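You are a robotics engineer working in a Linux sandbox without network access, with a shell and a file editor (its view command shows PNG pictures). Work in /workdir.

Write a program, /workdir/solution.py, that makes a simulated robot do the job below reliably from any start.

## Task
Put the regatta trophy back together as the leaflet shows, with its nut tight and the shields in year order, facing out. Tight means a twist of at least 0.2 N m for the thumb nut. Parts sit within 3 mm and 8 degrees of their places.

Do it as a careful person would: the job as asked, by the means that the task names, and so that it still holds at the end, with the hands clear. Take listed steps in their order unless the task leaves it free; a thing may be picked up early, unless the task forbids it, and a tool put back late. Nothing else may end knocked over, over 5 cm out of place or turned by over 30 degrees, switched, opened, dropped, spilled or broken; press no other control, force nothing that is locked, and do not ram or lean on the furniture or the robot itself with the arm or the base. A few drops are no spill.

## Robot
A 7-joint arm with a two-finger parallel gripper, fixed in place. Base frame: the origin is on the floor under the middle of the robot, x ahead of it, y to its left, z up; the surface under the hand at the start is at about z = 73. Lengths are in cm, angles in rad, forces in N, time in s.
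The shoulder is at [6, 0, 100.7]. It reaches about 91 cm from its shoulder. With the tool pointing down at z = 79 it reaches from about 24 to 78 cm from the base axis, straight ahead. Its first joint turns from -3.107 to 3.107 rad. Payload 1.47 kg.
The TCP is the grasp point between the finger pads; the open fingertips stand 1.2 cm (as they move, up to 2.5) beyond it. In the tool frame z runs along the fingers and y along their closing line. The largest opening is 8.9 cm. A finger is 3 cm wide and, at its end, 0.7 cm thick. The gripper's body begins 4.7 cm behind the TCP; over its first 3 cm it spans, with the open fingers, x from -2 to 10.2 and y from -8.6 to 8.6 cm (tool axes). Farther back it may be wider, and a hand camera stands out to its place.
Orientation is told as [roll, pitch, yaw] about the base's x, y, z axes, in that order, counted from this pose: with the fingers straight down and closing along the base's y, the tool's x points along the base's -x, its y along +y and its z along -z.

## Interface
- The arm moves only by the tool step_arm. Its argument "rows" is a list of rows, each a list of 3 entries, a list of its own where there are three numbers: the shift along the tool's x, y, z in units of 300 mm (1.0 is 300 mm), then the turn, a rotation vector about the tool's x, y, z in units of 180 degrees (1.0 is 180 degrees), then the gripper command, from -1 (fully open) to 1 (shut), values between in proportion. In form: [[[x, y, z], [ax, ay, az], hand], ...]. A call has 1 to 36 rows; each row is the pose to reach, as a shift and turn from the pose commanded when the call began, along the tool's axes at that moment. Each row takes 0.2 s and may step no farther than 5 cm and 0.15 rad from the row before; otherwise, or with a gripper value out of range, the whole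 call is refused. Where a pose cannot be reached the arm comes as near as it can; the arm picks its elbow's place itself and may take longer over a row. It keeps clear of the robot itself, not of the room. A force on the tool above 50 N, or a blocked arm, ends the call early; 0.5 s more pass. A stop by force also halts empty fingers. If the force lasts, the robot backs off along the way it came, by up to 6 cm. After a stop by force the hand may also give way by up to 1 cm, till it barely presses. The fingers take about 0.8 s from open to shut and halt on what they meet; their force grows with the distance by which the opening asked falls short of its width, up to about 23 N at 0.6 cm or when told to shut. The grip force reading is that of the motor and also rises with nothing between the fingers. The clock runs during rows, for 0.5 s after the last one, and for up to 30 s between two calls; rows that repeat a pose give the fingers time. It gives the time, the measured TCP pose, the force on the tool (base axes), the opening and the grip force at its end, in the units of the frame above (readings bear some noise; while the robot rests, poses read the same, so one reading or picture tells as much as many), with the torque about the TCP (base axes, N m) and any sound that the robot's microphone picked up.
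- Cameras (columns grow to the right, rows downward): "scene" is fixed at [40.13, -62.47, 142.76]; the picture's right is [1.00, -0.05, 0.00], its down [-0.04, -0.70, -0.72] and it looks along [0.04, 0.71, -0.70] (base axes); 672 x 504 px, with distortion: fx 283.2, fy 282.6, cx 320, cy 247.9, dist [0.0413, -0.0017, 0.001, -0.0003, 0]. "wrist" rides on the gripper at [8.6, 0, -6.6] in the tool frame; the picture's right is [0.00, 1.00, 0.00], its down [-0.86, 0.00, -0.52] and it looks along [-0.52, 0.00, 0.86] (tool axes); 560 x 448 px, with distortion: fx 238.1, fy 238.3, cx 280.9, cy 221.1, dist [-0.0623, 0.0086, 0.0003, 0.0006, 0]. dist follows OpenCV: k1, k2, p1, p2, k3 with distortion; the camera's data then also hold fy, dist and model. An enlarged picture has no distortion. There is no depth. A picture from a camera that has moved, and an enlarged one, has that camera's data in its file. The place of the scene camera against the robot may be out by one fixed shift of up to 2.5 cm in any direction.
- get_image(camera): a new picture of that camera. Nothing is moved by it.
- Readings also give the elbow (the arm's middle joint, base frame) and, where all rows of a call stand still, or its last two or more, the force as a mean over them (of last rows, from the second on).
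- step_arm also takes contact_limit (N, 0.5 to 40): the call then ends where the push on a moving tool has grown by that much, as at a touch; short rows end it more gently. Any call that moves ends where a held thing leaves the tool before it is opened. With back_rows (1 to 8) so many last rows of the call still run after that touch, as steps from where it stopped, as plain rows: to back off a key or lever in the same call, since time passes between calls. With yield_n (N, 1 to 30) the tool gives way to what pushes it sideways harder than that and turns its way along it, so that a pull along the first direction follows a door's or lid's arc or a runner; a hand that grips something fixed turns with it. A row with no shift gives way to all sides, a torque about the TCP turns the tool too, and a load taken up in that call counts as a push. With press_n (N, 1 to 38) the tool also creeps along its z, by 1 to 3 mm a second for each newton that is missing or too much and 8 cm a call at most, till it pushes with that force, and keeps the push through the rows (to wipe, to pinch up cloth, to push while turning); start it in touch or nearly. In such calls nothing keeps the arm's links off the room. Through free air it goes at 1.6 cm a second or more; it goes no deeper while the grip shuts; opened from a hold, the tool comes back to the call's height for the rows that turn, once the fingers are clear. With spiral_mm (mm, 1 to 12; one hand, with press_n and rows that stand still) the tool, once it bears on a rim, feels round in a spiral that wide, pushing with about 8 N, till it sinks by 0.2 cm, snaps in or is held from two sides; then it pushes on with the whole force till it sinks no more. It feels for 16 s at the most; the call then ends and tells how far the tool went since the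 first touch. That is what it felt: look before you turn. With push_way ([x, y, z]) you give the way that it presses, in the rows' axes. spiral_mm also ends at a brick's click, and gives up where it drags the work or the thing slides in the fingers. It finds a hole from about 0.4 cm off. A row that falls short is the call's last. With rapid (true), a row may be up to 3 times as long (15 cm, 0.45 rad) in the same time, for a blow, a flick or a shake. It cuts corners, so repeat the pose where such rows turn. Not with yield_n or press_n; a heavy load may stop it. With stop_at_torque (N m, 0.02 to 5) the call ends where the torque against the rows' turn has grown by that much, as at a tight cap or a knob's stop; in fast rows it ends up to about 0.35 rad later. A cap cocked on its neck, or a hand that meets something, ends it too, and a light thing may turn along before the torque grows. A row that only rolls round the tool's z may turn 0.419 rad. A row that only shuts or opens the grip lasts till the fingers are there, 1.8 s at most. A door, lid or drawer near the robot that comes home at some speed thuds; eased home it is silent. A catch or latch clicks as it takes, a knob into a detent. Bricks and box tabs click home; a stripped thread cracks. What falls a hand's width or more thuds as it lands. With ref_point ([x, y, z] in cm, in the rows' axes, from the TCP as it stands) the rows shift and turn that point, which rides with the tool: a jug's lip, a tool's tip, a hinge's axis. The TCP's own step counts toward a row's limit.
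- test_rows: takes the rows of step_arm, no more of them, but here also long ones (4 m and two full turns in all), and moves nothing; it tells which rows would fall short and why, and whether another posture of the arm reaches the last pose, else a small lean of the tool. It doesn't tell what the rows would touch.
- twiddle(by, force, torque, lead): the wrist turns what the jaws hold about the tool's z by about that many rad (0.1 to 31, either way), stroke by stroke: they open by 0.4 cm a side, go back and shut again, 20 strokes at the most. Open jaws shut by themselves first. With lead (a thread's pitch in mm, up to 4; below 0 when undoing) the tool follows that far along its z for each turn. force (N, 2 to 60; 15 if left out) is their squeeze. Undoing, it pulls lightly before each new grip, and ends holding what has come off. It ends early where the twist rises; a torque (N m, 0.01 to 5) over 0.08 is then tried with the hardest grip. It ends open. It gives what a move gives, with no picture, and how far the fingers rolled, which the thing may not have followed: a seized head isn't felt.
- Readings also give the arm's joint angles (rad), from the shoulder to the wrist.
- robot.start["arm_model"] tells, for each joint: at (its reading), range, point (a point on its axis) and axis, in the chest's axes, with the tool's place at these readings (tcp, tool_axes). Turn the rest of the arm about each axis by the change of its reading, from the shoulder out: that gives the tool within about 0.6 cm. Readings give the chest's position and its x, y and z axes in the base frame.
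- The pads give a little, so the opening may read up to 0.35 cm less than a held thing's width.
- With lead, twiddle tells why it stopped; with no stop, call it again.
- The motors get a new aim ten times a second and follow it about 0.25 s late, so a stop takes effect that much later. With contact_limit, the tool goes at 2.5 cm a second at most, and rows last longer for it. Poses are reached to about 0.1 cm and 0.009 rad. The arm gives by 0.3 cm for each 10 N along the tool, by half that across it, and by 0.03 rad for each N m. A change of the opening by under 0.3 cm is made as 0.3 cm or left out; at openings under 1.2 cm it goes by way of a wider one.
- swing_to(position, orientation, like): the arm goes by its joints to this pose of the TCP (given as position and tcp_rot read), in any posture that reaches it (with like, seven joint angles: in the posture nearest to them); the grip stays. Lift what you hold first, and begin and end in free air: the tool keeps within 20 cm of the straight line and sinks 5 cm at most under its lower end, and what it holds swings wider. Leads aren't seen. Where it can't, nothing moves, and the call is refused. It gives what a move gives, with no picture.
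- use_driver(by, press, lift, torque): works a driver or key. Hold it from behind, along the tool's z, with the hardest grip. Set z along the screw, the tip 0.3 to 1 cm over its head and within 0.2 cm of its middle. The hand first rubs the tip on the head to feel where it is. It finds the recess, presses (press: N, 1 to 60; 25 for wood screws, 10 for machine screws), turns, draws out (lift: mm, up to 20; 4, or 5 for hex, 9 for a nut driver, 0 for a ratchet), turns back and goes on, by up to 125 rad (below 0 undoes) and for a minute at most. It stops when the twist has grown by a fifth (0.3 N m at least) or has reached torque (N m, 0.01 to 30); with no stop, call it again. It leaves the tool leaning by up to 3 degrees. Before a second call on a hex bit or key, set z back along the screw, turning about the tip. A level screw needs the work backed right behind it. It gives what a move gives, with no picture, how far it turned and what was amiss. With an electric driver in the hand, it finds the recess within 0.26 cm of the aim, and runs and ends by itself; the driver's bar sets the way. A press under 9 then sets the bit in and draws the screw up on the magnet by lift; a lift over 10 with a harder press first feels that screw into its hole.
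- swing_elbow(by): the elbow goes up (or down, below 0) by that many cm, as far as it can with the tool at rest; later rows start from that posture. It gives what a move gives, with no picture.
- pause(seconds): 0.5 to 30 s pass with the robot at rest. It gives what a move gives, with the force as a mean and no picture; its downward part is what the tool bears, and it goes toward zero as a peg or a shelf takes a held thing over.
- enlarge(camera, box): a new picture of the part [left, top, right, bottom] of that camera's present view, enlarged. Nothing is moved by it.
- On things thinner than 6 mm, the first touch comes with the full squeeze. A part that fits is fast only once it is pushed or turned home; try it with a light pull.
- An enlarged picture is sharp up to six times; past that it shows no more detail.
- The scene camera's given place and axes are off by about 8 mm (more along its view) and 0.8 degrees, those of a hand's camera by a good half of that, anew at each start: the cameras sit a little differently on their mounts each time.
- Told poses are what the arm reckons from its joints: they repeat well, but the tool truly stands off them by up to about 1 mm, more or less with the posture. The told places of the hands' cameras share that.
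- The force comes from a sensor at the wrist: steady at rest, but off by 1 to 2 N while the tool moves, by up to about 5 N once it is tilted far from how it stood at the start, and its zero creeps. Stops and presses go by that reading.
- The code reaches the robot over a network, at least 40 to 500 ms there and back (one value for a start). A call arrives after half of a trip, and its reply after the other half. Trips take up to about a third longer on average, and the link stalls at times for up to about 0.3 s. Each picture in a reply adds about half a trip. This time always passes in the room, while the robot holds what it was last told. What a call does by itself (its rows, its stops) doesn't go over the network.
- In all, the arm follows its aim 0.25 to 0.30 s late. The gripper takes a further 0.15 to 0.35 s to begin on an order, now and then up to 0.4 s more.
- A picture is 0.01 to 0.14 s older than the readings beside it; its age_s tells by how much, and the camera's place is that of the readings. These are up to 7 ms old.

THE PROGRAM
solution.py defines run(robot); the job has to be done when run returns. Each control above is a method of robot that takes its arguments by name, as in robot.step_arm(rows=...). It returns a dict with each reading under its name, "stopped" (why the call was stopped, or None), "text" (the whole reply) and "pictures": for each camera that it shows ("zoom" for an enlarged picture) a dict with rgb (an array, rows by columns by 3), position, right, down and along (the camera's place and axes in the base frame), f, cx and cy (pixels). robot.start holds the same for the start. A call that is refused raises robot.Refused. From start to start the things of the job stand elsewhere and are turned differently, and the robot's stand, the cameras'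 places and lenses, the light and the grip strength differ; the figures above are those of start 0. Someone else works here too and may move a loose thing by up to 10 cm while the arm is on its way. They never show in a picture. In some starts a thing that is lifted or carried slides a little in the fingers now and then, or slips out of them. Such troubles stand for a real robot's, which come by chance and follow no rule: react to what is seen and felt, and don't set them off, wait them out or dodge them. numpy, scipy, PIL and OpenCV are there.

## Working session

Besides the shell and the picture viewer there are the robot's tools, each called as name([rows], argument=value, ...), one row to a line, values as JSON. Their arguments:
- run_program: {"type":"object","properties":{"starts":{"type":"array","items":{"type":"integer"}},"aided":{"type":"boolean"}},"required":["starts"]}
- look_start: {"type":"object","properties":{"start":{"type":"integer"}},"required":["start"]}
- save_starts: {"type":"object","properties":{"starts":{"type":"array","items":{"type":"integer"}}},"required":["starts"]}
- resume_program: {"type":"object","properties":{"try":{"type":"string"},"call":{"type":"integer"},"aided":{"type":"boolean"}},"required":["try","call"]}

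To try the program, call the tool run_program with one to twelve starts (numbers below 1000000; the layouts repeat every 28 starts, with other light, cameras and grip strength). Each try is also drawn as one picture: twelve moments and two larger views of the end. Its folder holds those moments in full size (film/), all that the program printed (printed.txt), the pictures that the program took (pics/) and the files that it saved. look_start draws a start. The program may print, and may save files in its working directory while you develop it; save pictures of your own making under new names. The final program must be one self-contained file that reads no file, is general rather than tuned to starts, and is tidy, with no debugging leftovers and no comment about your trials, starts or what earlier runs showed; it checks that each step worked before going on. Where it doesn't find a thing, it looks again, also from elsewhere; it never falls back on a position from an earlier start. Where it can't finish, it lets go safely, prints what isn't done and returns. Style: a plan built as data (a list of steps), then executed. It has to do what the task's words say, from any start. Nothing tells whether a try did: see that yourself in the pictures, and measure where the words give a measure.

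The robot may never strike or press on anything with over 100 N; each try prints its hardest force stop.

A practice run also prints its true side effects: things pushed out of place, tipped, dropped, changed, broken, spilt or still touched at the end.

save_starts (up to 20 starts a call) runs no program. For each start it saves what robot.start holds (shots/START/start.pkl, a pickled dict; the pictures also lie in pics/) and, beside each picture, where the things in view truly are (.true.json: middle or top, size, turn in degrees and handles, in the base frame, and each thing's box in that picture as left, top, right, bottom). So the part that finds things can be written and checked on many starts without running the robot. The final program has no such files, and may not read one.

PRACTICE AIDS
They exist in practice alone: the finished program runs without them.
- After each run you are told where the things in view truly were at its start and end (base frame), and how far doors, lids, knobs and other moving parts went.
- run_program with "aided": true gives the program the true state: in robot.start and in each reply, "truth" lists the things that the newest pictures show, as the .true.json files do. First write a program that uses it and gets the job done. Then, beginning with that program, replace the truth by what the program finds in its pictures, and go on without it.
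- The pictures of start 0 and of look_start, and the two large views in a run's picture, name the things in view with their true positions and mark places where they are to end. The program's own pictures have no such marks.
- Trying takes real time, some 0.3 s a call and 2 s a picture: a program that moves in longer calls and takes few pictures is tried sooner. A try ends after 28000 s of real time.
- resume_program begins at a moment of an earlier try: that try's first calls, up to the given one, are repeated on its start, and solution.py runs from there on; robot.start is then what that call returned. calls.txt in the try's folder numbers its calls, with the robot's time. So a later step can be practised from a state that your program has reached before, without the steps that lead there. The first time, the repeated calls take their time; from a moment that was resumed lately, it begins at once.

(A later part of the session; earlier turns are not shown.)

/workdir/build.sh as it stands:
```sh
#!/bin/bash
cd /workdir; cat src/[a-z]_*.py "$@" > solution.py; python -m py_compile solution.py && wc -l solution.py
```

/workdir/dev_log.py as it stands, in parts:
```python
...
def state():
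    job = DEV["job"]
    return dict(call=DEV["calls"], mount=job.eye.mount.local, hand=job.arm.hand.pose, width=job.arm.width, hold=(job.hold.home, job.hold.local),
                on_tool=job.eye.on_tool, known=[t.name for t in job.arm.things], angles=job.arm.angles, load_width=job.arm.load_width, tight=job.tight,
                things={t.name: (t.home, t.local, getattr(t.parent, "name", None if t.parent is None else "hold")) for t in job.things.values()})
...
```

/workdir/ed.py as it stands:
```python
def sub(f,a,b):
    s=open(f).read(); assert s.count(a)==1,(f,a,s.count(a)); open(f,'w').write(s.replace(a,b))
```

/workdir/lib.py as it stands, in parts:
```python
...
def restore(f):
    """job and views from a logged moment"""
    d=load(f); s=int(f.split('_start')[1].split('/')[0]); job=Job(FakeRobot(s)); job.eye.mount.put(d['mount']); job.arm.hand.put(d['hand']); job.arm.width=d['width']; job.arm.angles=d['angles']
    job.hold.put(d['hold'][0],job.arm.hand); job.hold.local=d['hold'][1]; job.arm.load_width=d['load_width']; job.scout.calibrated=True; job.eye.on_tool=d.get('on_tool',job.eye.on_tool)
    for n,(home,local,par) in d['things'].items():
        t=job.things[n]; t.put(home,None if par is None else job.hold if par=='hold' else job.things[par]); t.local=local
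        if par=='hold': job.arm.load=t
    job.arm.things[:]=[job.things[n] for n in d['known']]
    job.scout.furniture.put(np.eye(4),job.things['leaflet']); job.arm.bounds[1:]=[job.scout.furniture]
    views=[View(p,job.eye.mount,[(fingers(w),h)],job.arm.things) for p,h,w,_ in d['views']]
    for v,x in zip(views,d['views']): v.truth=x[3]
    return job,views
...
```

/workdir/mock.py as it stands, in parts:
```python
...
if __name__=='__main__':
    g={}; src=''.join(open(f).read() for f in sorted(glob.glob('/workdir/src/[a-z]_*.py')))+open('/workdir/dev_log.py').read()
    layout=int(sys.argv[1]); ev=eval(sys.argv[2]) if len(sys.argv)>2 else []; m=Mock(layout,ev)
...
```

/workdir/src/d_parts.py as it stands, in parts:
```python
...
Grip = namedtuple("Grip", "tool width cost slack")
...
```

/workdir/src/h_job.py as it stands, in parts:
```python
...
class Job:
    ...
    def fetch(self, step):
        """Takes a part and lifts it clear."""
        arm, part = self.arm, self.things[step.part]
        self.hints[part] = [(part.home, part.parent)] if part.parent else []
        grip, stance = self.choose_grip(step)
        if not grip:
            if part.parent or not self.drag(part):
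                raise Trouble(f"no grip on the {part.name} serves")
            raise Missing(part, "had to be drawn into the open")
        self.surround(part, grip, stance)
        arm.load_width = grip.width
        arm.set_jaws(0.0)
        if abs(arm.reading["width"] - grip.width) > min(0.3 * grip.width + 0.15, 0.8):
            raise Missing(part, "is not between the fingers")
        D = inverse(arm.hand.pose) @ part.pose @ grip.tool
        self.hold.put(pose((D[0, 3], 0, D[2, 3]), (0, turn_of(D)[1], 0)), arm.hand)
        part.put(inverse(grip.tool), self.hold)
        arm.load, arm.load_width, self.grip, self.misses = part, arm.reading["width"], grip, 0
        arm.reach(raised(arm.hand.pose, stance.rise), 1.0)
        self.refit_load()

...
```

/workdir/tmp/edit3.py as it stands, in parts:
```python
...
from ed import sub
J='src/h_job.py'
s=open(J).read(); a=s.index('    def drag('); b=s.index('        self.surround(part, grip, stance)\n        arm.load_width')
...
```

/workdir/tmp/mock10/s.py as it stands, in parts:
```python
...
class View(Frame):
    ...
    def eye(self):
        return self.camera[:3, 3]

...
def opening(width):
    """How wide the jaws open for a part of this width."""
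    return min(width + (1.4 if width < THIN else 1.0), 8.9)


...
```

```bash
cd /workdir && python - <<'E'
from ed import sub
J='src/h_job.py'
sub(J,'''        if abs(arm.reading["width"] - grip.width) > min(0.3 * grip.width + 0.15, 0.8):''',
'''        if not max(grip.width / 2, grip.width - 0.9) < arm.reading["width"] < opening(grip.width) - 0.2:''')
sub('dev_log.py','''on_tool=job.eye.on_tool,''','''on_tool=job.eye.on_tool, grip=job.grip and tuple(job.grip),''')
sub('lib.py',"job.scout.calibrated=True;","job.scout.calibrated=True; job.grip=d.get('grip') and Grip(*d['grip']);")
E
./build.sh dev_log.py && (python mock.py 5 "[('drop','red shield',1),('drop','jib',1)]" > tmp/m3.txt 2>&1 & python mock.py 10 "[('drop','thumb nut',2),('drop','mainsail',1)]" > tmp/m10.txt 2>&1; wait); grep -n "trying\|MISS\|Stop\|Not done\|together\|END\|##\|Traceback\|Error\|drag" tmp/m3.txt tmp/m10.txt | grep -v "seated.*shield" | cut -c1-200
```

```text
1831 solution.py
tmp/m3.txt:59:## dropped ('drop', 'red shield', 1) [41.305  7.599 73.2  ]
tmp/m3.txt:61:the red shield has slipped out of the fingers; trying again
tmp/m3.txt:134:## seated round tier [0.01 0.01 0.  ]
tmp/m3.txt:146:## seated bell foot [ 0.   -0.    0.01]
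tmp/m3.txt:158:## seated column [-0.01  0.01  0.02]
tmp/m3.txt:170:## seated sea disc [-0.02  0.01  0.05]
tmp/m3.txt:182:## seated hull [-0.   -0.02  0.03]
tmp/m3.txt:194:## seated thumb nut [-0.03  0.01  0.7 ]
tmp/m3.txt:208:## seated rudder [-0.03 -0.01  0.05]
tmp/m3.txt:221:## seated mainsail [-0.02  0.01  0.04]
tmp/m3.txt:230:## dropped ('drop', 'jib', 1) [71.149 30.035 73.456]
tmp/m3.txt:232:the jib has slipped out of the fingers; trying again
tmp/m3.txt:245:## put down jib [10.3 59.4 73.7] [ 0.08  0.99 -0.07] 0.0
tmp/m3.txt:258:## seated jib [0.01 0.01 0.01]
tmp/m3.txt:271:## seated jib [-0.   -0.01  0.05]
tmp/m3.txt:274:The trophy is together.
tmp/m3.txt:281:END c 631 t 449 cpu 125
tmp/m10.txt:103:## seated round tier [-0.01  0.01  0.02]
tmp/m10.txt:115:## seated bell foot [0.   0.01 0.01]
tmp/m10.txt:127:## seated column [-0.    0.    0.01]
tmp/m10.txt:139:## seated sea disc [-0.01 -0.02  0.03]
tmp/m10.txt:151:## seated hull [ 0.02 -0.01  0.02]
tmp/m10.txt:159:## dropped ('drop', 'thumb nut', 2) [ 50.682 -15.414  74.4  ]
tmp/m10.txt:161:the thumb nut has slipped out of the fingers; trying again
tmp/m10.txt:173:## put down thumb nut [55.5  8.8 74.3] [-0.18 -0.98  0.  ] 0.0
tmp/m10.txt:183:## put down thumb nut [55.5  8.1 73. ] [-0. -0.  1.] 0.0
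tmp/m10.txt:195:## seated thumb nut [ 0.   -0.03  0.7 ]
tmp/m10.txt:209:## seated rudder [ 0.02 -0.    0.04]
tmp/m10.txt:218:## dropped ('drop', 'mainsail', 1) [ 52.033 -21.356  73.407]
tmp/m10.txt:220:the mainsail has slipped out of the fingers; trying again
tmp/m10.txt:237:## seated mainsail [ 0.   -0.    0.02]
tmp/m10.txt:250:## seated jib [-0.04 -0.05  0.02]
tmp/m10.txt:253:The trophy is together.
tmp/m10.txt:260:END c 629 t 451 cpu 128
```

run_program(starts=[10,12,13,14,9,1,2,3,5,6,7,8], aided=true)

```text
start 10: the program ran to its end; ended at 950 s after 500 calls; force stops 0; side effects: none; picture: runs/018_start10/film.png
truly, at the start (base frame, cm): trophy plinth middle [60.3, -22.0, 80.2], turned 79.0 degrees; round tier middle [52.4, -1.1, 73.9], turned 84.0 degrees; bell foot middle [63.9, -4.2, 73.8], turned -36.0 degrees; column middle [77.5, 6.3, 74.3], turned 141.0 degrees; sea disc middle [57.6, 14.4, 73.6], turned -8.0 degrees; boat hull middle [40.8, -6.4, 74.3], turned -101.0 degrees; mainsail middle [61.4, -50.0, 83.0], turned -64.0 degrees; jib sail middle [66.3, -60.0, 81.3], turned -64.0 degrees; rudder middle [57.9, -56.5, 76.2], turned -64.0 degrees; year shield middle [38.9, -47.4, 76.0], turned -96.0 degrees; year shield middle [40.6, -30.6, 76.0], turned -96.0 degrees; year shield middle [38.3, -52.9, 76.0], turned -96.0 degrees; year shield middle [39.4, -41.8, 76.0], turned -96.0 degrees; year shield middle [40.0, -36.2, 76.0], turned -96.0 degrees; thumb nut middle [72.0, 0.1, 73.7], turned 104.0 degrees; red plug middle [56.0, 22.2, 73.6], turned -90.0 degrees
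truly, at the end (base frame, cm): trophy plinth middle [60.3, -21.9, 80.2], turned 79.0 degrees; round tier middle [59.6, -21.8, 77.3], turned 30.0 degrees; bell foot middle [59.6, -21.8, 79.0], turned 49.0 degrees; column middle [59.6, -21.8, 81.1], turned 170.0 degrees; sea disc middle [59.7, -21.8, 83.0], turned -109.0 degrees; boat hull middle [59.5, -22.6, 84.9], turned 79.0 degrees; mainsail middle [59.8, -20.9, 91.8], turned 79.0 degrees; jib sail middle [58.4, -28.7, 90.1], turned 79.0 degrees; rudder middle [60.8, -15.6, 85.0], turned 80.0 degrees; year shield middle [63.0, -31.0, 77.4], turned 79.0 degrees; year shield middle [63.9, -26.9, 77.4], turned 80.0 degrees; year shield middle [64.7, -22.8, 77.4], turned 79.0 degrees; year shield middle [65.6, -18.6, 77.4], turned 79.0 degrees; year shield middle [66.3, -14.6, 77.4], turned 80.0 degrees; thumb nut middle [59.6, -21.8, 86.9], turned 51.0 degrees; leaflet middle [80.6, -28.0, 86.3], turned -90.0 degrees

start 12: the program ran to its end; ended at 1089 s after 503 calls; force stops 0; side effects: none; picture: runs/018_start12/film.png
truly, at the start (base frame, cm): trophy plinth middle [36.9, 43.3, 80.2], turned -68.0 degrees; round tier middle [-4.7, 63.0, 73.9], turned -50.0 degrees; bell foot middle [25.6, 59.1, 73.8], turned -143.0 degrees; column middle [2.3, 47.8, 74.3], turned 14.0 degrees; sea disc middle [12.2, 58.6, 73.6], turned 34.0 degrees; boat hull middle [14.7, 40.7, 74.3], turned -54.0 degrees; mainsail middle [51.0, 26.8, 83.0], turned -38.0 degrees; jib sail middle [59.8, 20.0, 81.3], turned -38.0 degrees; rudder middle [50.8, 19.4, 76.2], turned -38.0 degrees; year shield middle [39.1, 15.3, 76.0], turned -42.0 degrees; year shield middle [26.6, 26.5, 76.0], turned -42.0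 degrees; year shield middle [43.3, 11.6, 76.0], turned -42.0 degrees; year shield middle [35.0, 19.1, 76.0], turned -42.0 degrees; year shield middle [30.8, 22.8, 76.0], turned -42.0 degrees; thumb nut middle [10.5, 78.5, 73.7], turned -119.0 degrees; sail block middle [52.5, 21.9, 75.2], turned -38.0 degrees
truly, at the end (base frame, cm): trophy plinth middle [36.9, 43.3, 80.2], turned -68.0 degrees; round tier middle [37.6, 43.6, 77.3], turned -94.0 degrees; bell foot middle [37.6, 43.6, 79.0], turned -163.0 degrees; column middle [37.6, 43.5, 81.1], turned -29.0 degrees; sea disc middle [37.6, 43.5, 83.0], turned -144.0 degrees; boat hull middle [37.3, 44.3, 84.9], turned -68.0 degrees; mainsail middle [38.0, 42.7, 91.8], turned -68.0 degrees; jib sail middle [35.0, 50.1, 90.1], turned -68.0 degrees; rudder middle [40.0, 37.6, 85.0], turned -68.0 degrees; year shield middle [29.8, 49.5, 77.4], turned -68.0 degrees; year shield middle [31.1, 45.5, 77.4], turned -68.0 degrees; year shield middle [32.8, 41.6, 77.4], turned -68.0 degrees; year shield middle [34.3, 37.7, 77.4], turned -68.0 degrees; year shield middle [36.0, 33.9, 77.4], turned -68.0 degrees; thumb nut middle [37.6, 43.5, 86.9], turned 175.0 degrees; shield strip middle [34.9, 19.0, 74.0], turned -42.0 degrees

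start 13: the program ran to its end; ended at 1041 s after 534 calls; force stops 0; side effects: none; picture: runs/018_start13/film.png
truly, at the start (base frame, cm): trophy plinth middle [42.1, 42.4, 80.2], turned -37.0 degrees; round tier middle [24.7, 51.7, 73.9], turned -43.0 degrees; bell foot middle [32.2, 78.2, 73.8], turned -124.0 degrees; column middle [11.4, 62.9, 74.3], turned -100.0 degrees; sea disc middle [22.9, 60.2, 73.6], turned 53.0 degrees; boat hull middle [21.3, 37.4, 74.3], turned -78.0 degrees; mainsail middle [57.1, 25.9, 83.0], turned -50.0 degrees; jib sail middle [64.2, 17.4, 81.3], turned -50.0 degrees; rudder middle [55.3, 18.7, 76.2], turned -50.0 degrees; year shield middle [46.5, 14.0, 76.0], turned -34.0 degrees; year shield middle [32.5, 23.4, 76.0], turned -34.0 degrees; year shield middle [51.1, 10.9, 76.0], turned -34.0 degrees; year shield middle [41.8, 17.1, 76.0], turned -34.0 degrees; year shield middle [37.2, 20.3, 76.0], turned -34.0 degrees; thumb nut middle [10.9, 55.8, 73.7], turned -34.0 degrees; shield strip middle [41.8, 17.1, 74.0], turned -34.0 degrees
truly, at the end (base frame, cm): trophy plinth middle [42.1, 42.4, 80.2], turned -37.0 degrees; round tier middle [42.5, 43.0, 77.3], turned 167.0 degrees; bell foot middle [42.6, 43.0, 79.0], turned 171.0 degrees; column middle [42.6, 42.9, 81.1], turned 155.0 degrees; sea disc middle [42.5, 42.9, 83.0], turned -6.0 degrees; boat hull middle [41.9, 43.5, 84.9], turned -37.0 degrees; mainsail middle [43.3, 42.4, 91.8], turned -37.0 degrees; jib sail middle [36.9, 47.2, 90.1], turned -37.0 degrees; rudder middle [47.6, 39.1, 85.0], turned -37.0 degrees; year shield middle [32.7, 43.9, 77.4], turned -38.0 degrees; year shield middle [36.1, 41.3, 77.4], turned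 -37.0 degrees; year shield middle [39.3, 38.7, 77.4], turned -38.0 degrees; year shield middle [42.7, 36.2, 77.4], turned -38.0 degrees; year shield middle [46.1, 33.6, 77.4], turned -37.0 degrees; thumb nut middle [42.6, 42.9, 86.9], turned -68.0 degrees; shield strip middle [41.8, 17.1, 74.0], turned -34.0 degrees

start 14: the program ran to its end; ended at 1117 s after 541 calls; force stops 0; side effects: none; picture: runs/018_start14/film.png
truly, at the start (base frame, cm): trophy plinth middle [38.7, 37.4, 80.2], turned -45.0 degrees; round tier middle [14.0, 34.2, 73.9], turned -10.0 degrees; bell foot middle [22.0, 73.3, 73.8], turned -94.0 degrees; column middle [6.6, 68.5, 74.3], turned -29.0 degrees; sea disc middle [21.9, 58.2, 73.6], turned 7.0 degrees; boat hull middle [4.4, 47.1, 74.3], turned 129.0 degrees; mainsail middle [57.7, 27.0, 83.0], turned -33.0 degrees; jib sail middle [67.0, 20.9, 81.3], turned -33.0 degrees; rudder middle [58.1, 19.5, 76.2], turned -33.0 degrees; year shield middle [33.9, 16.9, 76.0], turned -41.0 degrees; year shield middle [21.2, 27.9, 76.0], turned -41.0 degrees; year shield middle [38.2, 13.3, 76.0], turned -41.0 degrees; year shield middle [29.7, 20.6, 76.0], turned -41.0 degrees; year shield middle [25.4, 24.2, 76.0], turned -41.0 degrees; thumb nut middle [25.4, 49.3, 73.7], turned -42.0 degrees; leaflet middle [52.0, 54.8, 86.3], turned -45.0 degrees
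truly, at the end (base frame, cm): trophy plinth middle [38.7, 37.4, 80.2], turned -45.0 degrees; round tier middle [39.2, 38.0, 77.3], turned -119.0 degrees; bell foot middle [39.1, 38.0, 79.0], turned 22.0 degrees; column middle [39.2, 38.0, 81.1], turned 15.0 degrees; sea disc middle [39.1, 37.9, 83.0], turned -110.0 degrees; boat hull middle [38.6, 38.5, 84.9], turned -45.0 degrees; mainsail middle [60.4, 25.5, 82.7], turned -34.0 degrees; jib sail middle [67.2, 20.5, 81.3], turned -33.0 degrees; rudder middle [43.7, 33.5, 85.0], turned -45.0 degrees; year shield middle [29.5, 40.1, 77.4], turned -45.0 degrees; year shield middle [32.5, 37.2, 77.4], turned -44.0 degrees; year shield middle [35.5, 34.2, 77.4], turned -44.0 degrees; year shield middle [38.6, 31.4, 77.4], turned -45.0 degrees; year shield middle [41.4, 28.3, 77.4], turned -45.0 degrees; thumb nut middle [39.2, 37.9, 86.9], turned -22.0 degrees; shield strip middle [29.7, 20.6, 74.0], turned -41.0 degrees

start 9: the program ran to its end; ended at 1151 s after 545 calls; force stops 0; side effects: none; picture: runs/018_start9/film.png
truly, at the start (base frame, cm): trophy plinth middle [30.0, 45.7, 80.2], turned -48.0 degrees; round tier middle [5.9, 65.6, 73.9], turned 57.0 degrees; bell foot middle [18.3, 32.8, 73.8], turned -82.0 degrees; column middle [17.9, 67.2, 74.3], turned 105.0 degrees; sea disc middle [0.3, 74.1, 73.6], turned 143.0 degrees; boat hull middle [5.8, 45.1, 74.3], turned -45.0 degrees; mainsail middle [46.5, 30.7, 83.0], turned -53.0 degrees; jib sail middle [53.3, 21.9, 81.3], turned -53.0 degrees; rudder middle [44.4, 23.6, 76.2], turned -53.0 degrees; year shield middle [36.0, 15.3, 76.0], turned -36.0 degrees; year shield middle [22.3, 25.1, 76.0], turned -36.0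 degrees; year shield middle [40.6, 12.1, 76.0], turned -36.0 degrees; year shield middle [31.4, 18.6, 76.0], turned -36.0 degrees; year shield middle [26.9, 21.8, 76.0], turned -36.0 degrees; thumb nut middle [-4.3, 59.9, 73.7], turned -24.0 degrees
truly, at the end (base frame, cm): trophy plinth middle [24.8, 46.6, 80.2], turned -46.0 degrees; round tier middle [25.3, 47.1, 77.3], turned 101.0 degrees; bell foot middle [25.3, 47.1, 79.0], turned 116.0 degrees; column middle [25.4, 47.0, 81.1], turned 128.0 degrees; sea disc middle [25.3, 47.1, 83.0], turned 54.0 degrees; boat hull middle [24.8, 47.7, 84.9], turned -46.0 degrees; mainsail middle [26.2, 46.5, 91.8], turned -46.0 degrees; jib sail middle [20.6, 52.2, 90.1], turned -46.0 degrees; rudder middle [29.8, 42.5, 85.0], turned -47.0 degrees; year shield middle [15.8, 49.6, 77.4], turned -46.0 degrees; year shield middle [18.6, 46.6, 77.4], turned -46.0 degrees; year shield middle [21.6, 43.4, 77.4], turned -47.0 degrees; year shield middle [24.6, 40.5, 77.4], turned -46.0 degrees; year shield middle [27.3, 37.4, 77.4], turned -46.0 degrees; thumb nut middle [25.3, 47.1, 86.9], turned -4.0 degrees; shield strip middle [31.4, 18.6, 74.0], turned -35.0 degrees

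start 1: the program ran to its end; ended at 1379 s after 607 calls; force stops 0; side effects: none; picture: runs/018_start1/film.png
truly, at the start (base frame, cm): trophy plinth middle [47.5, 42.7, 80.2], turned 148.0 degrees; round tier middle [16.7, 68.0, 73.9], turned 62.0 degrees; bell foot middle [33.1, 34.8, 73.8], turned -81.0 degrees; column middle [20.6, 61.7, 74.3], turned -116.0 degrees; sea disc middle [31.0, 60.9, 73.6], turned -163.0 degrees; boat hull middle [18.9, 45.3, 74.3], turned -61.0 degrees; mainsail middle [70.3, 30.8, 83.0], turned -43.0 degrees; jib sail middle [78.4, 23.2, 81.3], turned -43.0 degrees; rudder middle [69.4, 23.4, 76.2], turned -43.0 degrees; year shield middle [51.5, 15.2, 76.0], turned -34.0 degrees; year shield middle [37.7, 24.7, 76.0], turned -34.0 degrees; year shield middle [56.1, 12.0, 76.0], turned -34.0 degrees; year shield middle [46.9, 18.3, 76.0], turned -34.0 degrees; year shield middle [42.3, 21.5, 76.0], turned -34.0 degrees; thumb nut middle [28.9, 27.2, 73.7], turned -10.0 degrees; shield strip middle [46.9, 18.3, 74.0], turned -34.0 degrees
truly, at the end (base frame, cm): trophy plinth middle [47.5, 42.7, 80.2], turned 148.0 degrees; round tier middle [47.0, 42.1, 77.3], turned 8.0 degrees; bell foot middle [47.1, 42.0, 79.0], turned -82.0 degrees; column middle [47.1, 42.0, 81.1], turned -170.0 degrees; sea disc middle [47.1, 42.1, 83.0], turned -171.0 degrees; boat hull middle [47.7, 41.7, 84.9], turned 148.0 degrees; mainsail middle [46.3, 42.7, 91.8], turned 148.0 degrees; jib sail middle [53.0, 38.4, 90.1], turned 148.0 degrees; rudder middle [41.7, 45.5, 85.0], turned 148.0 degrees; year shield middle [56.9, 42.0, 77.4], turned 148.0 degrees; year shield middle [53.4, 44.2, 77.4], turned 148.0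 degrees; year shield middle [49.9, 46.5, 77.4], turned 148.0 degrees; year shield middle [46.3, 48.7, 77.4], turned 147.0 degrees; year shield middle [42.8, 51.0, 77.4], turned 148.0 degrees; thumb nut middle [47.1, 42.1, 86.9], turned -22.0 degrees; leaflet middle [61.5, 59.2, 86.3], turned -46.0 degrees

start 2: the program ran to its end; ended at 1159 s after 546 calls; force stops 0; side effects: none; picture: runs/018_start2/film.png
truly, at the start (base frame, cm): trophy plinth middle [30.6, 49.8, 80.2], turned -52.0 degrees; round tier middle [19.7, 41.7, 73.9], turned -130.0 degrees; bell foot middle [18.2, 70.8, 73.8], turned -133.0 degrees; column middle [12.8, 74.7, 74.3], turned 106.0 degrees; sea disc middle [5.9, 65.6, 73.6], turned -174.0 degrees; boat hull middle [4.7, 51.1, 74.3], turned -59.0 degrees; mainsail middle [46.6, 32.6, 83.0], turned -55.0 degrees; jib sail middle [52.9, 23.5, 81.3], turned -55.0 degrees; rudder middle [44.2, 25.6, 76.2], turned -55.0 degrees; year shield middle [40.2, 18.2, 76.0], turned -45.0 degrees; year shield middle [28.3, 30.2, 76.0], turned -45.0 degrees; year shield middle [44.1, 14.3, 76.0], turned -45.0 degrees; year shield middle [36.2, 22.2, 76.0], turned -45.0 degrees; year shield middle [32.3, 26.2, 76.0], turned -45.0 degrees; thumb nut middle [13.0, 56.6, 73.7], turned -99.0 degrees; red lead middle [-13.2, 75.9, 73.3]
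truly, at the end (base frame, cm): trophy plinth middle [30.6, 49.8, 80.2], turned -52.0 degrees; round tier middle [31.2, 50.3, 77.3], turned -137.0 degrees; bell foot middle [31.1, 50.3, 79.0], turned 132.0 degrees; column middle [31.2, 50.2, 81.1], turned 125.0 degrees; sea disc middle [31.1, 50.2, 83.0], turned 137.0 degrees; boat hull middle [30.6, 50.8, 84.9], turned -51.0 degrees; mainsail middle [31.8, 49.5, 91.8], turned -51.0 degrees; jib sail middle [26.7, 55.7, 90.1], turned -51.0 degrees; rudder middle [35.1, 45.3, 85.0], turned -51.0 degrees; year shield middle [21.9, 53.7, 77.4], turned -52.0 degrees; year shield middle [24.4, 50.3, 77.4], turned -51.0 degrees; year shield middle [27.0, 46.9, 77.4], turned -52.0 degrees; year shield middle [29.6, 43.7, 77.4], turned -52.0 degrees; year shield middle [32.3, 40.4, 77.4], turned -52.0 degrees; thumb nut middle [31.2, 50.2, 86.9], turned 149.0 degrees; leaflet middle [49.6, 60.6, 86.3], turned -47.0 degrees

start 3: the program ran to its end; ended at 546 s after 317 calls; force stops 0; side effects: none; picture: runs/018_start3/film.png
truly, at the start (base frame, cm): trophy plinth middle [43.7, 38.8, 80.2], turned -49.0 degrees; round tier middle [35.5, 68.8, 73.9], turned -111.0 degrees; bell foot middle [16.6, 70.8, 73.8], turned 101.0 degrees; column middle [21.7, 62.8, 74.3], turned -64.0 degrees; sea disc middle [29.7, 50.0, 73.6], turned -173.0 degrees; boat hull middle [14.3, 35.3, 74.3], turned 128.0 degrees; mainsail middle [58.9, 24.9, 83.0], turned -43.0 degrees; jib sail middle [67.0, 17.3, 81.3], turned -43.0 degrees; rudder middle [58.0, 17.6, 76.2], turned -43.0 degrees; year shield middle [50.4, 9.0, 76.0], turned -38.0 degrees; year shield middle [37.1, 19.3, 76.0], turned -38.0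 degrees; year shield middle [54.8, 5.6, 76.0], turned -38.0 degrees; year shield middle [45.9, 12.4, 76.0], turned -38.0 degrees; year shield middle [41.5, 15.9, 76.0], turned -38.0 degrees; thumb nut middle [30.8, 23.7, 73.7], turned -86.0 degrees; shield strip middle [45.9, 12.4, 74.0], turned -38.0 degrees
truly, at the end (base frame, cm): trophy plinth middle [43.7, 38.8, 80.2], turned -49.0 degrees; round tier middle [44.1, 39.3, 77.3], turned 45.0 degrees; bell foot middle [16.6, 70.8, 73.8], turned 101.0 degrees; column middle [21.7, 62.8, 74.3], turned -64.0 degrees; sea disc middle [29.7, 50.0, 73.6], turned -173.0 degrees; boat hull middle [14.3, 35.3, 74.3], turned 128.0 degrees; mainsail middle [58.9, 24.9, 83.0], turned -43.0 degrees; jib sail middle [67.0, 17.3, 81.3], turned -43.0 degrees; rudder middle [58.0, 17.6, 76.2], turned -43.0 degrees; year shield middle [34.8, 42.1, 77.4], turned -48.0 degrees; year shield middle [37.6, 39.0, 77.4], turned -49.0 degrees; year shield middle [40.3, 35.9, 77.4], turned -48.0 degrees; year shield middle [43.0, 32.6, 77.4], turned -49.0 degrees; year shield middle [45.7, 29.4, 77.4], turned -49.0 degrees; thumb nut middle [30.8, 23.7, 73.7], turned -86.0 degrees; shield strip middle [45.9, 12.4, 74.0], turned -38.0 degrees

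start 5: the program ran to its end; ended at 991 s after 547 calls; force stops 0; side effects: none; picture: runs/018_start5/film.png
truly, at the start (base frame, cm): trophy plinth middle [43.2, 48.7, 80.2], turned -37.0 degrees; round tier middle [27.3, 59.3, 73.9], turned 96.0 degrees; bell foot middle [16.5, 70.8, 73.8], turned -106.0 degrees; column middle [26.4, 69.2, 74.3], turned 89.0 degrees; sea disc middle [15.4, 54.7, 73.6], turned -162.0 degrees; boat hull middle [27.1, 39.6, 74.3], turned -49.0 degrees; mainsail middle [62.4, 34.9, 83.0], turned -74.0 degrees; jib sail middle [65.6, 24.3, 81.3], turned -74.0 degrees; rudder middle [57.9, 29.0, 76.2], turned -74.0 degrees; year shield middle [52.6, 9.5, 76.0], turned -60.0 degrees; year shield middle [44.2, 24.1, 76.0], turned -60.0 degrees; year shield middle [55.4, 4.7, 76.0], turned -60.0 degrees; year shield middle [49.8, 14.4, 76.0], turned -60.0 degrees; year shield middle [47.0, 19.2, 76.0], turned -60.0 degrees; thumb nut middle [13.9, 45.4, 73.7], turned -126.0 degrees; red lead middle [-2.6, 72.3, 73.3]
truly, at the end (base frame, cm): trophy plinth middle [43.2, 48.7, 80.2], turned -37.0 degrees; round tier middle [43.5, 49.3, 77.3], turned 33.0 degrees; bell foot middle [43.6, 49.3, 79.0], turned -148.0 degrees; column middle [43.5, 49.2, 81.1], turned 139.0 degrees; sea disc middle [43.5, 49.3, 83.0], turned 94.0 degrees; boat hull middle [42.9, 49.7, 84.9], turned -37.0 degrees; mainsail middle [44.3, 48.6, 91.8], turned -37.0 degrees; jib sail middle [37.9, 53.4, 90.1], turned -37.0 degrees; rudder middle [48.6, 45.3, 85.0], turned -38.0 degrees; year shield middle [33.8, 50.2, 77.4], turned -38.0 degrees; year shield middle [37.1, 47.6, 77.4], turned -37.0 degrees; year shield middle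 [40.5, 45.1, 77.4], turned -37.0 degrees; year shield middle [43.7, 42.6, 77.4], turned -38.0 degrees; year shield middle [47.2, 40.0, 77.4], turned -38.0 degrees; thumb nut middle [43.6, 49.2, 86.9], turned -176.0 degrees; leaflet middle [62.6, 58.4, 86.3], turned -45.0 degrees

start 6: the program ran to its end; ended at 916 s after 504 calls; force stops 0; side effects: none; picture: runs/018_start6/film.png
truly, at the start (base frame, cm): trophy plinth middle [41.9, 42.4, 80.2], turned -61.0 degrees; round tier middle [18.2, 74.7, 73.9], turned 38.0 degrees; bell foot middle [27.1, 69.9, 73.8], turned -139.0 degrees; column middle [8.4, 63.9, 74.3], turned -175.0 degrees; sea disc middle [20.7, 63.0, 73.6], turned -17.0 degrees; boat hull middle [5.6, 54.5, 74.3], turned -58.0 degrees; mainsail middle [59.0, 29.2, 83.0], turned -35.0 degrees; jib sail middle [68.1, 22.8, 81.3], turned -35.0 degrees; rudder middle [59.2, 21.7, 76.2], turned -35.0 degrees; year shield middle [33.8, 22.0, 76.0], turned -62.0 degrees; year shield middle [26.0, 36.8, 76.0], turned -62.0 degrees; year shield middle [36.4, 17.0, 76.0], turned -62.0 degrees; year shield middle [31.2, 26.9, 76.0], turned -62.0 degrees; year shield middle [28.6, 31.9, 76.0], turned -62.0 degrees; thumb nut middle [16.1, 39.7, 73.7], turned 114.0 degrees; shield strip middle [31.2, 26.9, 74.0], turned -62.0 degrees
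truly, at the end (base frame, cm): trophy plinth middle [41.9, 42.4, 80.2], turned -61.0 degrees; round tier middle [42.5, 42.8, 77.3], turned 93.0 degrees; bell foot middle [42.5, 42.8, 79.0], turned 117.0 degrees; column middle [42.6, 42.7, 81.1], turned 164.0 degrees; sea disc middle [42.6, 42.7, 83.0], turned 170.0 degrees; boat hull middle [42.2, 43.5, 84.9], turned -61.0 degrees; mainsail middle [43.0, 42.0, 91.8], turned -61.0 degrees; jib sail middle [39.1, 48.9, 90.1], turned -59.0 degrees; rudder middle [45.7, 37.2, 85.0], turned -61.0 degrees; year shield middle [34.0, 47.5, 77.4], turned -61.0 degrees; year shield middle [36.1, 43.9, 77.4], turned -61.0 degrees; year shield middle [38.0, 40.2, 77.4], turned -61.0 degrees; year shield middle [40.2, 36.5, 77.4], turned -61.0 degrees; year shield middle [42.1, 32.8, 77.4], turned -60.0 degrees; thumb nut middle [42.5, 42.7, 86.9], turned 52.0 degrees; shield strip middle [31.2, 26.9, 74.0], turned -62.0 degrees

start 7: the program ran to its end; ended at 1014 s after 538 calls; force stops 0; side effects: none; picture: runs/018_start7/film.png
truly, at the start (base frame, cm): trophy plinth middle [37.4, 39.6, 80.2], turned -45.0 degrees; round tier middle [19.8, 71.5, 73.9], turned 177.0 degrees; bell foot middle [16.6, 60.5, 73.8], turned -127.0 degrees; column middle [14.8, 53.3, 74.3], turned 6.0 degrees; sea disc middle [19.1, 41.9, 73.6], turned -29.0 degrees; boat hull middle [7.9, 37.7, 74.3], turned -45.0 degrees; mainsail middle [52.0, 23.8, 83.0], turned -42.0 degrees; jib sail middle [60.3, 16.4, 81.3], turned -42.0 degrees; rudder middle [51.3, 16.4, 76.2], turned -42.0 degrees; year shield middle [34.6, 20.1, 76.0], turned -46.0 degrees; year shield middle [22.9, 32.1, 76.0], turned -46.0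 degrees; year shield middle [38.5, 16.1, 76.0], turned -46.0 degrees; year shield middle [30.7, 24.1, 76.0], turned -46.0 degrees; year shield middle [26.8, 28.1, 76.0], turned -46.0 degrees; thumb nut middle [3.2, 68.8, 73.7], turned 33.0 degrees; shield strip middle [30.7, 24.1, 74.0], turned -46.0 degrees
truly, at the end (base frame, cm): trophy plinth middle [37.4, 39.6, 80.2], turned -45.0 degrees; round tier middle [37.9, 40.1, 77.3], turned -49.0 degrees; bell foot middle [37.9, 40.1, 79.0], turned 163.0 degrees; column middle [37.9, 40.0, 81.1], turned -17.0 degrees; sea disc middle [37.9, 40.1, 83.0], turned 172.0 degrees; boat hull middle [37.4, 40.7, 84.9], turned -45.0 degrees; mainsail middle [38.8, 39.5, 91.8], turned -45.0 degrees; jib sail middle [33.0, 45.1, 90.1], turned -45.0 degrees; rudder middle [42.5, 35.6, 85.0], turned -45.0 degrees; year shield middle [28.3, 42.3, 77.4], turned -45.0 degrees; year shield middle [31.3, 39.4, 77.4], turned -46.0 degrees; year shield middle [34.2, 36.4, 77.4], turned -46.0 degrees; year shield middle [37.3, 33.5, 77.4], turned -45.0 degrees; year shield middle [40.1, 30.4, 77.4], turned -45.0 degrees; thumb nut middle [37.9, 40.1, 86.9], turned -128.0 degrees; shield strip middle [30.7, 24.1, 74.0], turned -45.0 degrees

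start 8: the program ran to its end; ended at 1163 s after 560 calls; force stops 0; side effects: none; picture: runs/018_start8/film.png
truly, at the start (base frame, cm): trophy plinth middle [63.4, 22.0, 80.2], turned -42.0 degrees; round tier middle [40.8, 28.0, 73.9], turned 115.0 degrees; bell foot middle [52.1, 40.8, 73.8], turned 137.0 degrees; column middle [47.9, 57.7, 74.3], turned -162.0 degrees; sea disc middle [27.6, 42.4, 73.6], turned -51.0 degrees; boat hull middle [31.4, 23.2, 74.3], turned -49.0 degrees; mainsail middle [76.8, 4.4, 83.0], turned -27.0 degrees; jib sail middle [86.6, -0.7, 81.3], turned -27.0 degrees; rudder middle [77.9, -3.0, 76.2], turned -27.0 degrees; year shield middle [60.5, -4.0, 76.0], turned -49.0 degrees; year shield middle [49.5, 8.6, 76.0], turned -49.0 degrees; year shield middle [64.2, -8.2, 76.0], turned -49.0 degrees; year shield middle [56.8, 0.2, 76.0], turned -49.0 degrees; year shield middle [53.2, 4.4, 76.0], turned -49.0 degrees; thumb nut middle [47.4, 20.2, 73.7], turned 161.0 degrees; shield strip middle [56.8, 0.2, 74.0], turned -49.0 degrees
truly, at the end (base frame, cm): trophy plinth middle [63.5, 22.0, 80.2], turned -42.0 degrees; round tier middle [63.9, 22.6, 77.3], turned -40.0 degrees; bell foot middle [64.0, 22.5, 79.0], turned 90.0 degrees; column middle [63.9, 22.5, 81.1], turned 65.0 degrees; sea disc middle [63.9, 22.6, 83.0], turned -138.0 degrees; boat hull middle [63.3, 23.0, 84.9], turned -42.0 degrees; mainsail middle [64.6, 21.8, 91.8], turned -42.0 degrees; jib sail middle [58.7, 27.2, 90.1], turned -42.0 degrees; rudder middle [68.6, 18.2, 85.0], turned -42.0 degrees; year shield middle [54.2, 24.4, 77.4], turned -42.0 degrees; year shield middle [57.4, 21.5, 77.4], turned -42.0 degrees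; year shield middle [60.5, 18.7, 77.4], turned -43.0 degrees; year shield middle [63.6, 15.9, 77.4], turned -42.0 degrees; year shield middle [66.7, 13.2, 77.4], turned -42.0 degrees; thumb nut middle [63.9, 22.5, 86.9], turned -21.0 degrees; shield strip middle [56.8, 0.2, 74.0], turned -49.0 degrees
```

```bash
cd /workdir && for s in 10 12 13 14 9 1 2 3 5 6 7 8; do echo "== $s"; grep -n "trying\|MISS\|REFUSED\|Stop\|Not done\|together\|END\|MOVED\|spiral\|Traceback\|drag" runs/018_start$s/printed.txt | cut -c1-170 | head -24; done
```

```text
== 10
4:   MOVED red plug [56.0, 22.2, 73.6] [56.0, 33.8, 73.6] -90.0 -90.0 90 call 25
5:   MOVED red plug [56.0, 33.8, 73.6] [56.0, 22.2, 73.6] -90.0 -90.0 90 call 26
51:    step_arm c 122 [63.79, -26.9, 80.06] [0.0, -0.6, 0.0] w 0.39 spiral stopped in row 3: it sank and bears again, or is held from two sides;  
77:    step_arm c 181 [65.42, -18.64, 79.93] [0.1, -0.5, 0.5] w 0.39 spiral stopped in row 3: it sank and bears again, or is held from two sides;  
123:no free way for the arm; trying again
210:The trophy is together.
217:END c 500 t 949.7 cpu 112
== 12
204:The trophy is together.
211:END c 503 t 1088.6 cpu 114
== 13
81:    step_arm c 213 [46.11, 33.43, 79.89] [-0.3, 0.9, -0.1] w 0.4 spiral stopped in row 3: it sank and bears again, or is held from two sides;  
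103:   MOVED bell foot [32.2, 78.3, 73.8] [28.2, 75.7, 73.8] -124.0 -124.0 0 call 260
104:    step_arm c 260 [27.75, 75.05, 77.42] [0.0, 1.4, 5.7] w 0.0 spiral  
105:  drag bell foot True
106:the bell foot had to be drawn into the open; trying again
179:    step_arm c 443 [48.27, 38.73, 92.43] [0.5, -0.8, 0.6] w 1.0 spiral stopped in row 3: it sank and bears again, or is held from two sides;  
181:    step_arm c 445 [48.57, 38.61, 89.6] [0.6, -0.4, 1.6] w 1.0 spiral stopped in row 3: it sank and bears again, or is held from two sides;  
183:    step_arm c 447 [48.4, 38.37, 89.54] [0.3, -0.4, 1.6] w 1.0 spiral stopped in row 3: it sank and bears again, or is held from two sides;  
213:The trophy is together.
220:END c 534 t 1040.6 cpu 121
== 14
105:the bell foot has slipped out of the fingers; trying again
178:    step_arm c 441 [44.6, 32.55, 89.0] [-0.2, -0.2, 0.1] w 0.99 spiral stopped in row 3: it sank and bears again, or is held from two sides;  
190:the hand did not get there: stopped in row 11: the force on the tool changed by as much as was asked; the commanded pose now lies on the row's line, as far along as t
195:the hand did not get there: stopped in row 11: the force on the tool changed by as much as was asked; the commanded pose now lies on the row's line, as far along as t
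200:the hand did not get there: stopped in row 11: the force on the tool changed by as much as was asked; the commanded pose now lies on the row's line, as far along as t
205:the hand did not get there: stopped in row 11: the force on the tool changed by as much as was asked; the commanded pose now lies on the row's line, as far along as t
210:the hand did not get there: stopped in row 11: the force on the tool changed by as much as was asked; the commanded pose now lies on the row's line, as far along as t
217:    step_arm c 499 [56.58, 27.58, 89.85] [-1.8, 1.4, 5.2] w 0.28 spiral  
219:    step_arm c 501 [56.74, 27.75, 89.82] [-1.3, -2.8, 7.1] w 0.31 spiral  
221:    step_arm c 503 [57.01, 27.57, 89.71] [-3.5, 3.1, 5.5] w 0.31 spiral  
223:the mainsail does not go in; trying again
228:the hand did not get there: stopped in row 11: the force on the tool changed by as much as was asked; the commanded pose now lies on the row's line, as far along as t
233:the hand did not get there: stopped in row 11: the force on the tool changed by as much as was asked; the commanded pose now lies on the row's line, as far along as t
238:the hand did not get there: stopped in row 11: the force on the tool changed by as much as was asked; the commanded pose now lies on the row's line, as far along as t
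243:the hand did not get there: stopped in row 11: the force on the tool changed by as much as was asked; the commanded pose now lies on the row's line, as far along as t
244:Stopping: too many attempts to slot the mainsail have failed.
250:   MOVED mainsail [57.9, 26.8, 85.2] [60.4, 25.5, 82.7] -33.0 -34.0 26 call 535
251:Not done: mainsail, jib.
258:END c 541 t 1116.1 cpu 116
== 9
4:   MOVED trophy plinth [30.0, 45.7, 80.2] [24.8, 46.6, 80.2] -48.0 -46.0 0 call 29
6:the pictures of the plinth do not agree; trying again
184:    step_arm c 487 [25.02, 47.74, 96.31] [1.7, -0.7, 4.0] w 0.29 spiral  
186:    step_arm c 489 [25.19, 47.63, 96.24] [-0.5, -0.8, 5.9] w 0.29 spiral  
203:The trophy is together.
210:END c 545 t 1150.4 cpu 134
== 1
50:the red shield has slipped out of the fingers; trying again
98:   MOVED round tier [16.7, 68.0, 73.9] [13.5, 66.5, 73.9] 62.0 61.0 0 call 254
99:   MOVED round tier [13.5, 66.5, 73.9] [8.1, 63.8, 73.9] 61.0 62.0 0 call 255
100:  053_MISS_round c 257 [0.17]  true-off [-8.5 -4.2 -0.1]
101:the round tier is not where it was; trying again
121:the bell foot has slipped out of the fingers; trying again
207:    step_arm c 538 [48.03, 41.92, 98.29] [-1.0, 0.6, 6.1] w 0.53 spiral  
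209:    step_arm c 540 [48.28, 41.73, 98.21] [-0.9, 0.7, 5.6] w 0.53 spiral  
211:    step_arm c 542 [47.71, 42.0, 98.12] [-0.3, -0.2, 6.5] w 0.53 spiral  
213:the mainsail does not go in; trying again
220:    step_arm c 554 [47.98, 41.77, 95.83] [-1.5, -0.7, 6.9] w 0.53 spiral  
235:    step_arm c 592 [52.83, 38.54, 94.24] [-0.9, 0.8, 1.0] w 0.32 spiral stopped in row 3: it sank and bears again, or is held from two sides;  
239:The trophy is together.
246:END c 607 t 1378.7 cpu 138
== 2
104:    step_arm c 252 [30.76, 50.04, 80.73] [0.2, -2.5, 0.5] w 5.52 spiral  
112:the bell foot has slipped out of the fingers; trying again
198:    step_arm c 483 [30.69, 50.91, 95.97] [0.5, -2.3, 0.5] w 0.27 spiral stopped in row 3: it sank and bears again, or is held from two sides;  
216:The trophy is together.
223:END c 546 t 1158.2 cpu 125
== 3
49:    step_arm c 145 [37.54, 38.75, 79.96] [-0.4, 1.0, -0.1] w 0.4 spiral stopped in row 3: it sank and bears again, or is held from two sides;  
75:    step_arm c 205 [43.03, 32.55, 79.83] [-1.0, 0.0, 0.7] w 0.4 spiral stopped in row 3: it sank and bears again, or is held from two sides;  
98:   MOVED round tier [35.5, 68.8, 73.9] [39.3, 63.3, 73.9] -111.0 -109.0 0 call 247
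99:  052_MISS_round c 250 [0.11]  true-off [ 3.8 -5.4 -0.1]
100:the round tier is not where it was; trying again
116:  drag bell foot False
117:no grip on the bell foot serves; trying again
119:  drag bell foot False
120:no grip on the bell foot serves; trying again
122:  drag bell foot False
123:no grip on the bell foot serves; trying again
125:  drag bell foot False
126:no grip on the bell foot serves; trying again
128:  drag bell foot False
129:no grip on the bell foot serves; trying again
131:  drag bell foot False
132:no grip on the bell foot serves; trying again
134:  drag bell foot False
135:no grip on the bell foot serves; trying again
137:  drag bell foot False
138:no grip on the bell foot serves; trying again
140:  drag bell foot False
141:no grip on the bell foot serves; trying again
143:  drag bell foot False
== 5
195:    step_arm c 477 [49.6, 44.55, 89.04] [0.8, -0.6, 0.1] w 0.99 spiral stopped in row 3: it sank and bears again, or is held from two sides;  
223:The trophy is together.
230:END c 547 t 991.2 cpu 126
== 6
53:    step_arm c 137 [35.94, 43.74, 79.94] [0.1, -0.3, 0.8] w 0.38 spiral stopped in row 3: it sank and bears again, or is held from two sides;  
79:    step_arm c 197 [39.99, 36.26, 79.96] [0.1, -0.5, 0.4] w 0.38 spiral stopped in row 3: it sank and bears again, or is held from two sides;  
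194:    step_arm c 460 [42.18, 43.82, 95.98] [-0.1, -0.4, 0.6] w 0.29 spiral stopped in row 3: it sank and bears again, or is held from two sides;  
210:The trophy is together.
217:END c 504 t 915.9 cpu 111
== 7
180:the mainsail has shifted; trying again
192:    step_arm c 478 [37.82, 40.66, 95.85] [-0.6, 0.3, 1.6] w 0.28 spiral stopped in row 3: it sank and bears again, or is held from two sides;  
194:   MOVED mainsail [38.5, 39.9, 92.1] [38.8, 39.5, 91.8] -45.0 -45.0 2 call 480
211:The trophy is together.
218:END c 538 t 1014.1 cpu 123
== 8
37:    step_arm c 91 [60.04, 18.93, 80.42] [0.0, 0.2, 0.6] w 0.39 spiral stopped in row 3: it sank and bears again, or is held from two sides;  
75:    step_arm c 179 [63.64, 15.81, 79.8] [0.8, -0.1, 0.5] w 0.39 spiral stopped in row 3: it sank and bears again, or is held from two sides;  
111:   MOVED bell foot [52.1, 40.8, 73.8] [52.5, 42.4, 73.8] 137.0 133.0 0 call 260
112:the bell foot is not between the fingers; trying again
120:   MOVED bell foot [52.5, 42.5, 73.8] [52.9, 43.0, 74.2] 133.0 127.0 10 call 292
121:the bell foot is not between the fingers; trying again
122:   MOVED bell foot [52.9, 43.0, 74.2] [53.6, 45.2, 73.8] 127.0 135.0 0 call 293
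136:the bell foot has slipped out of the fingers; trying again
183:   MOVED thumb nut [63.9, 22.5, 87.7] [63.9, 22.5, 87.2] -156.0 -175.0 0 call 461
225:The trophy is together.
232:END c 560 t 1162.8 cpu 122
```

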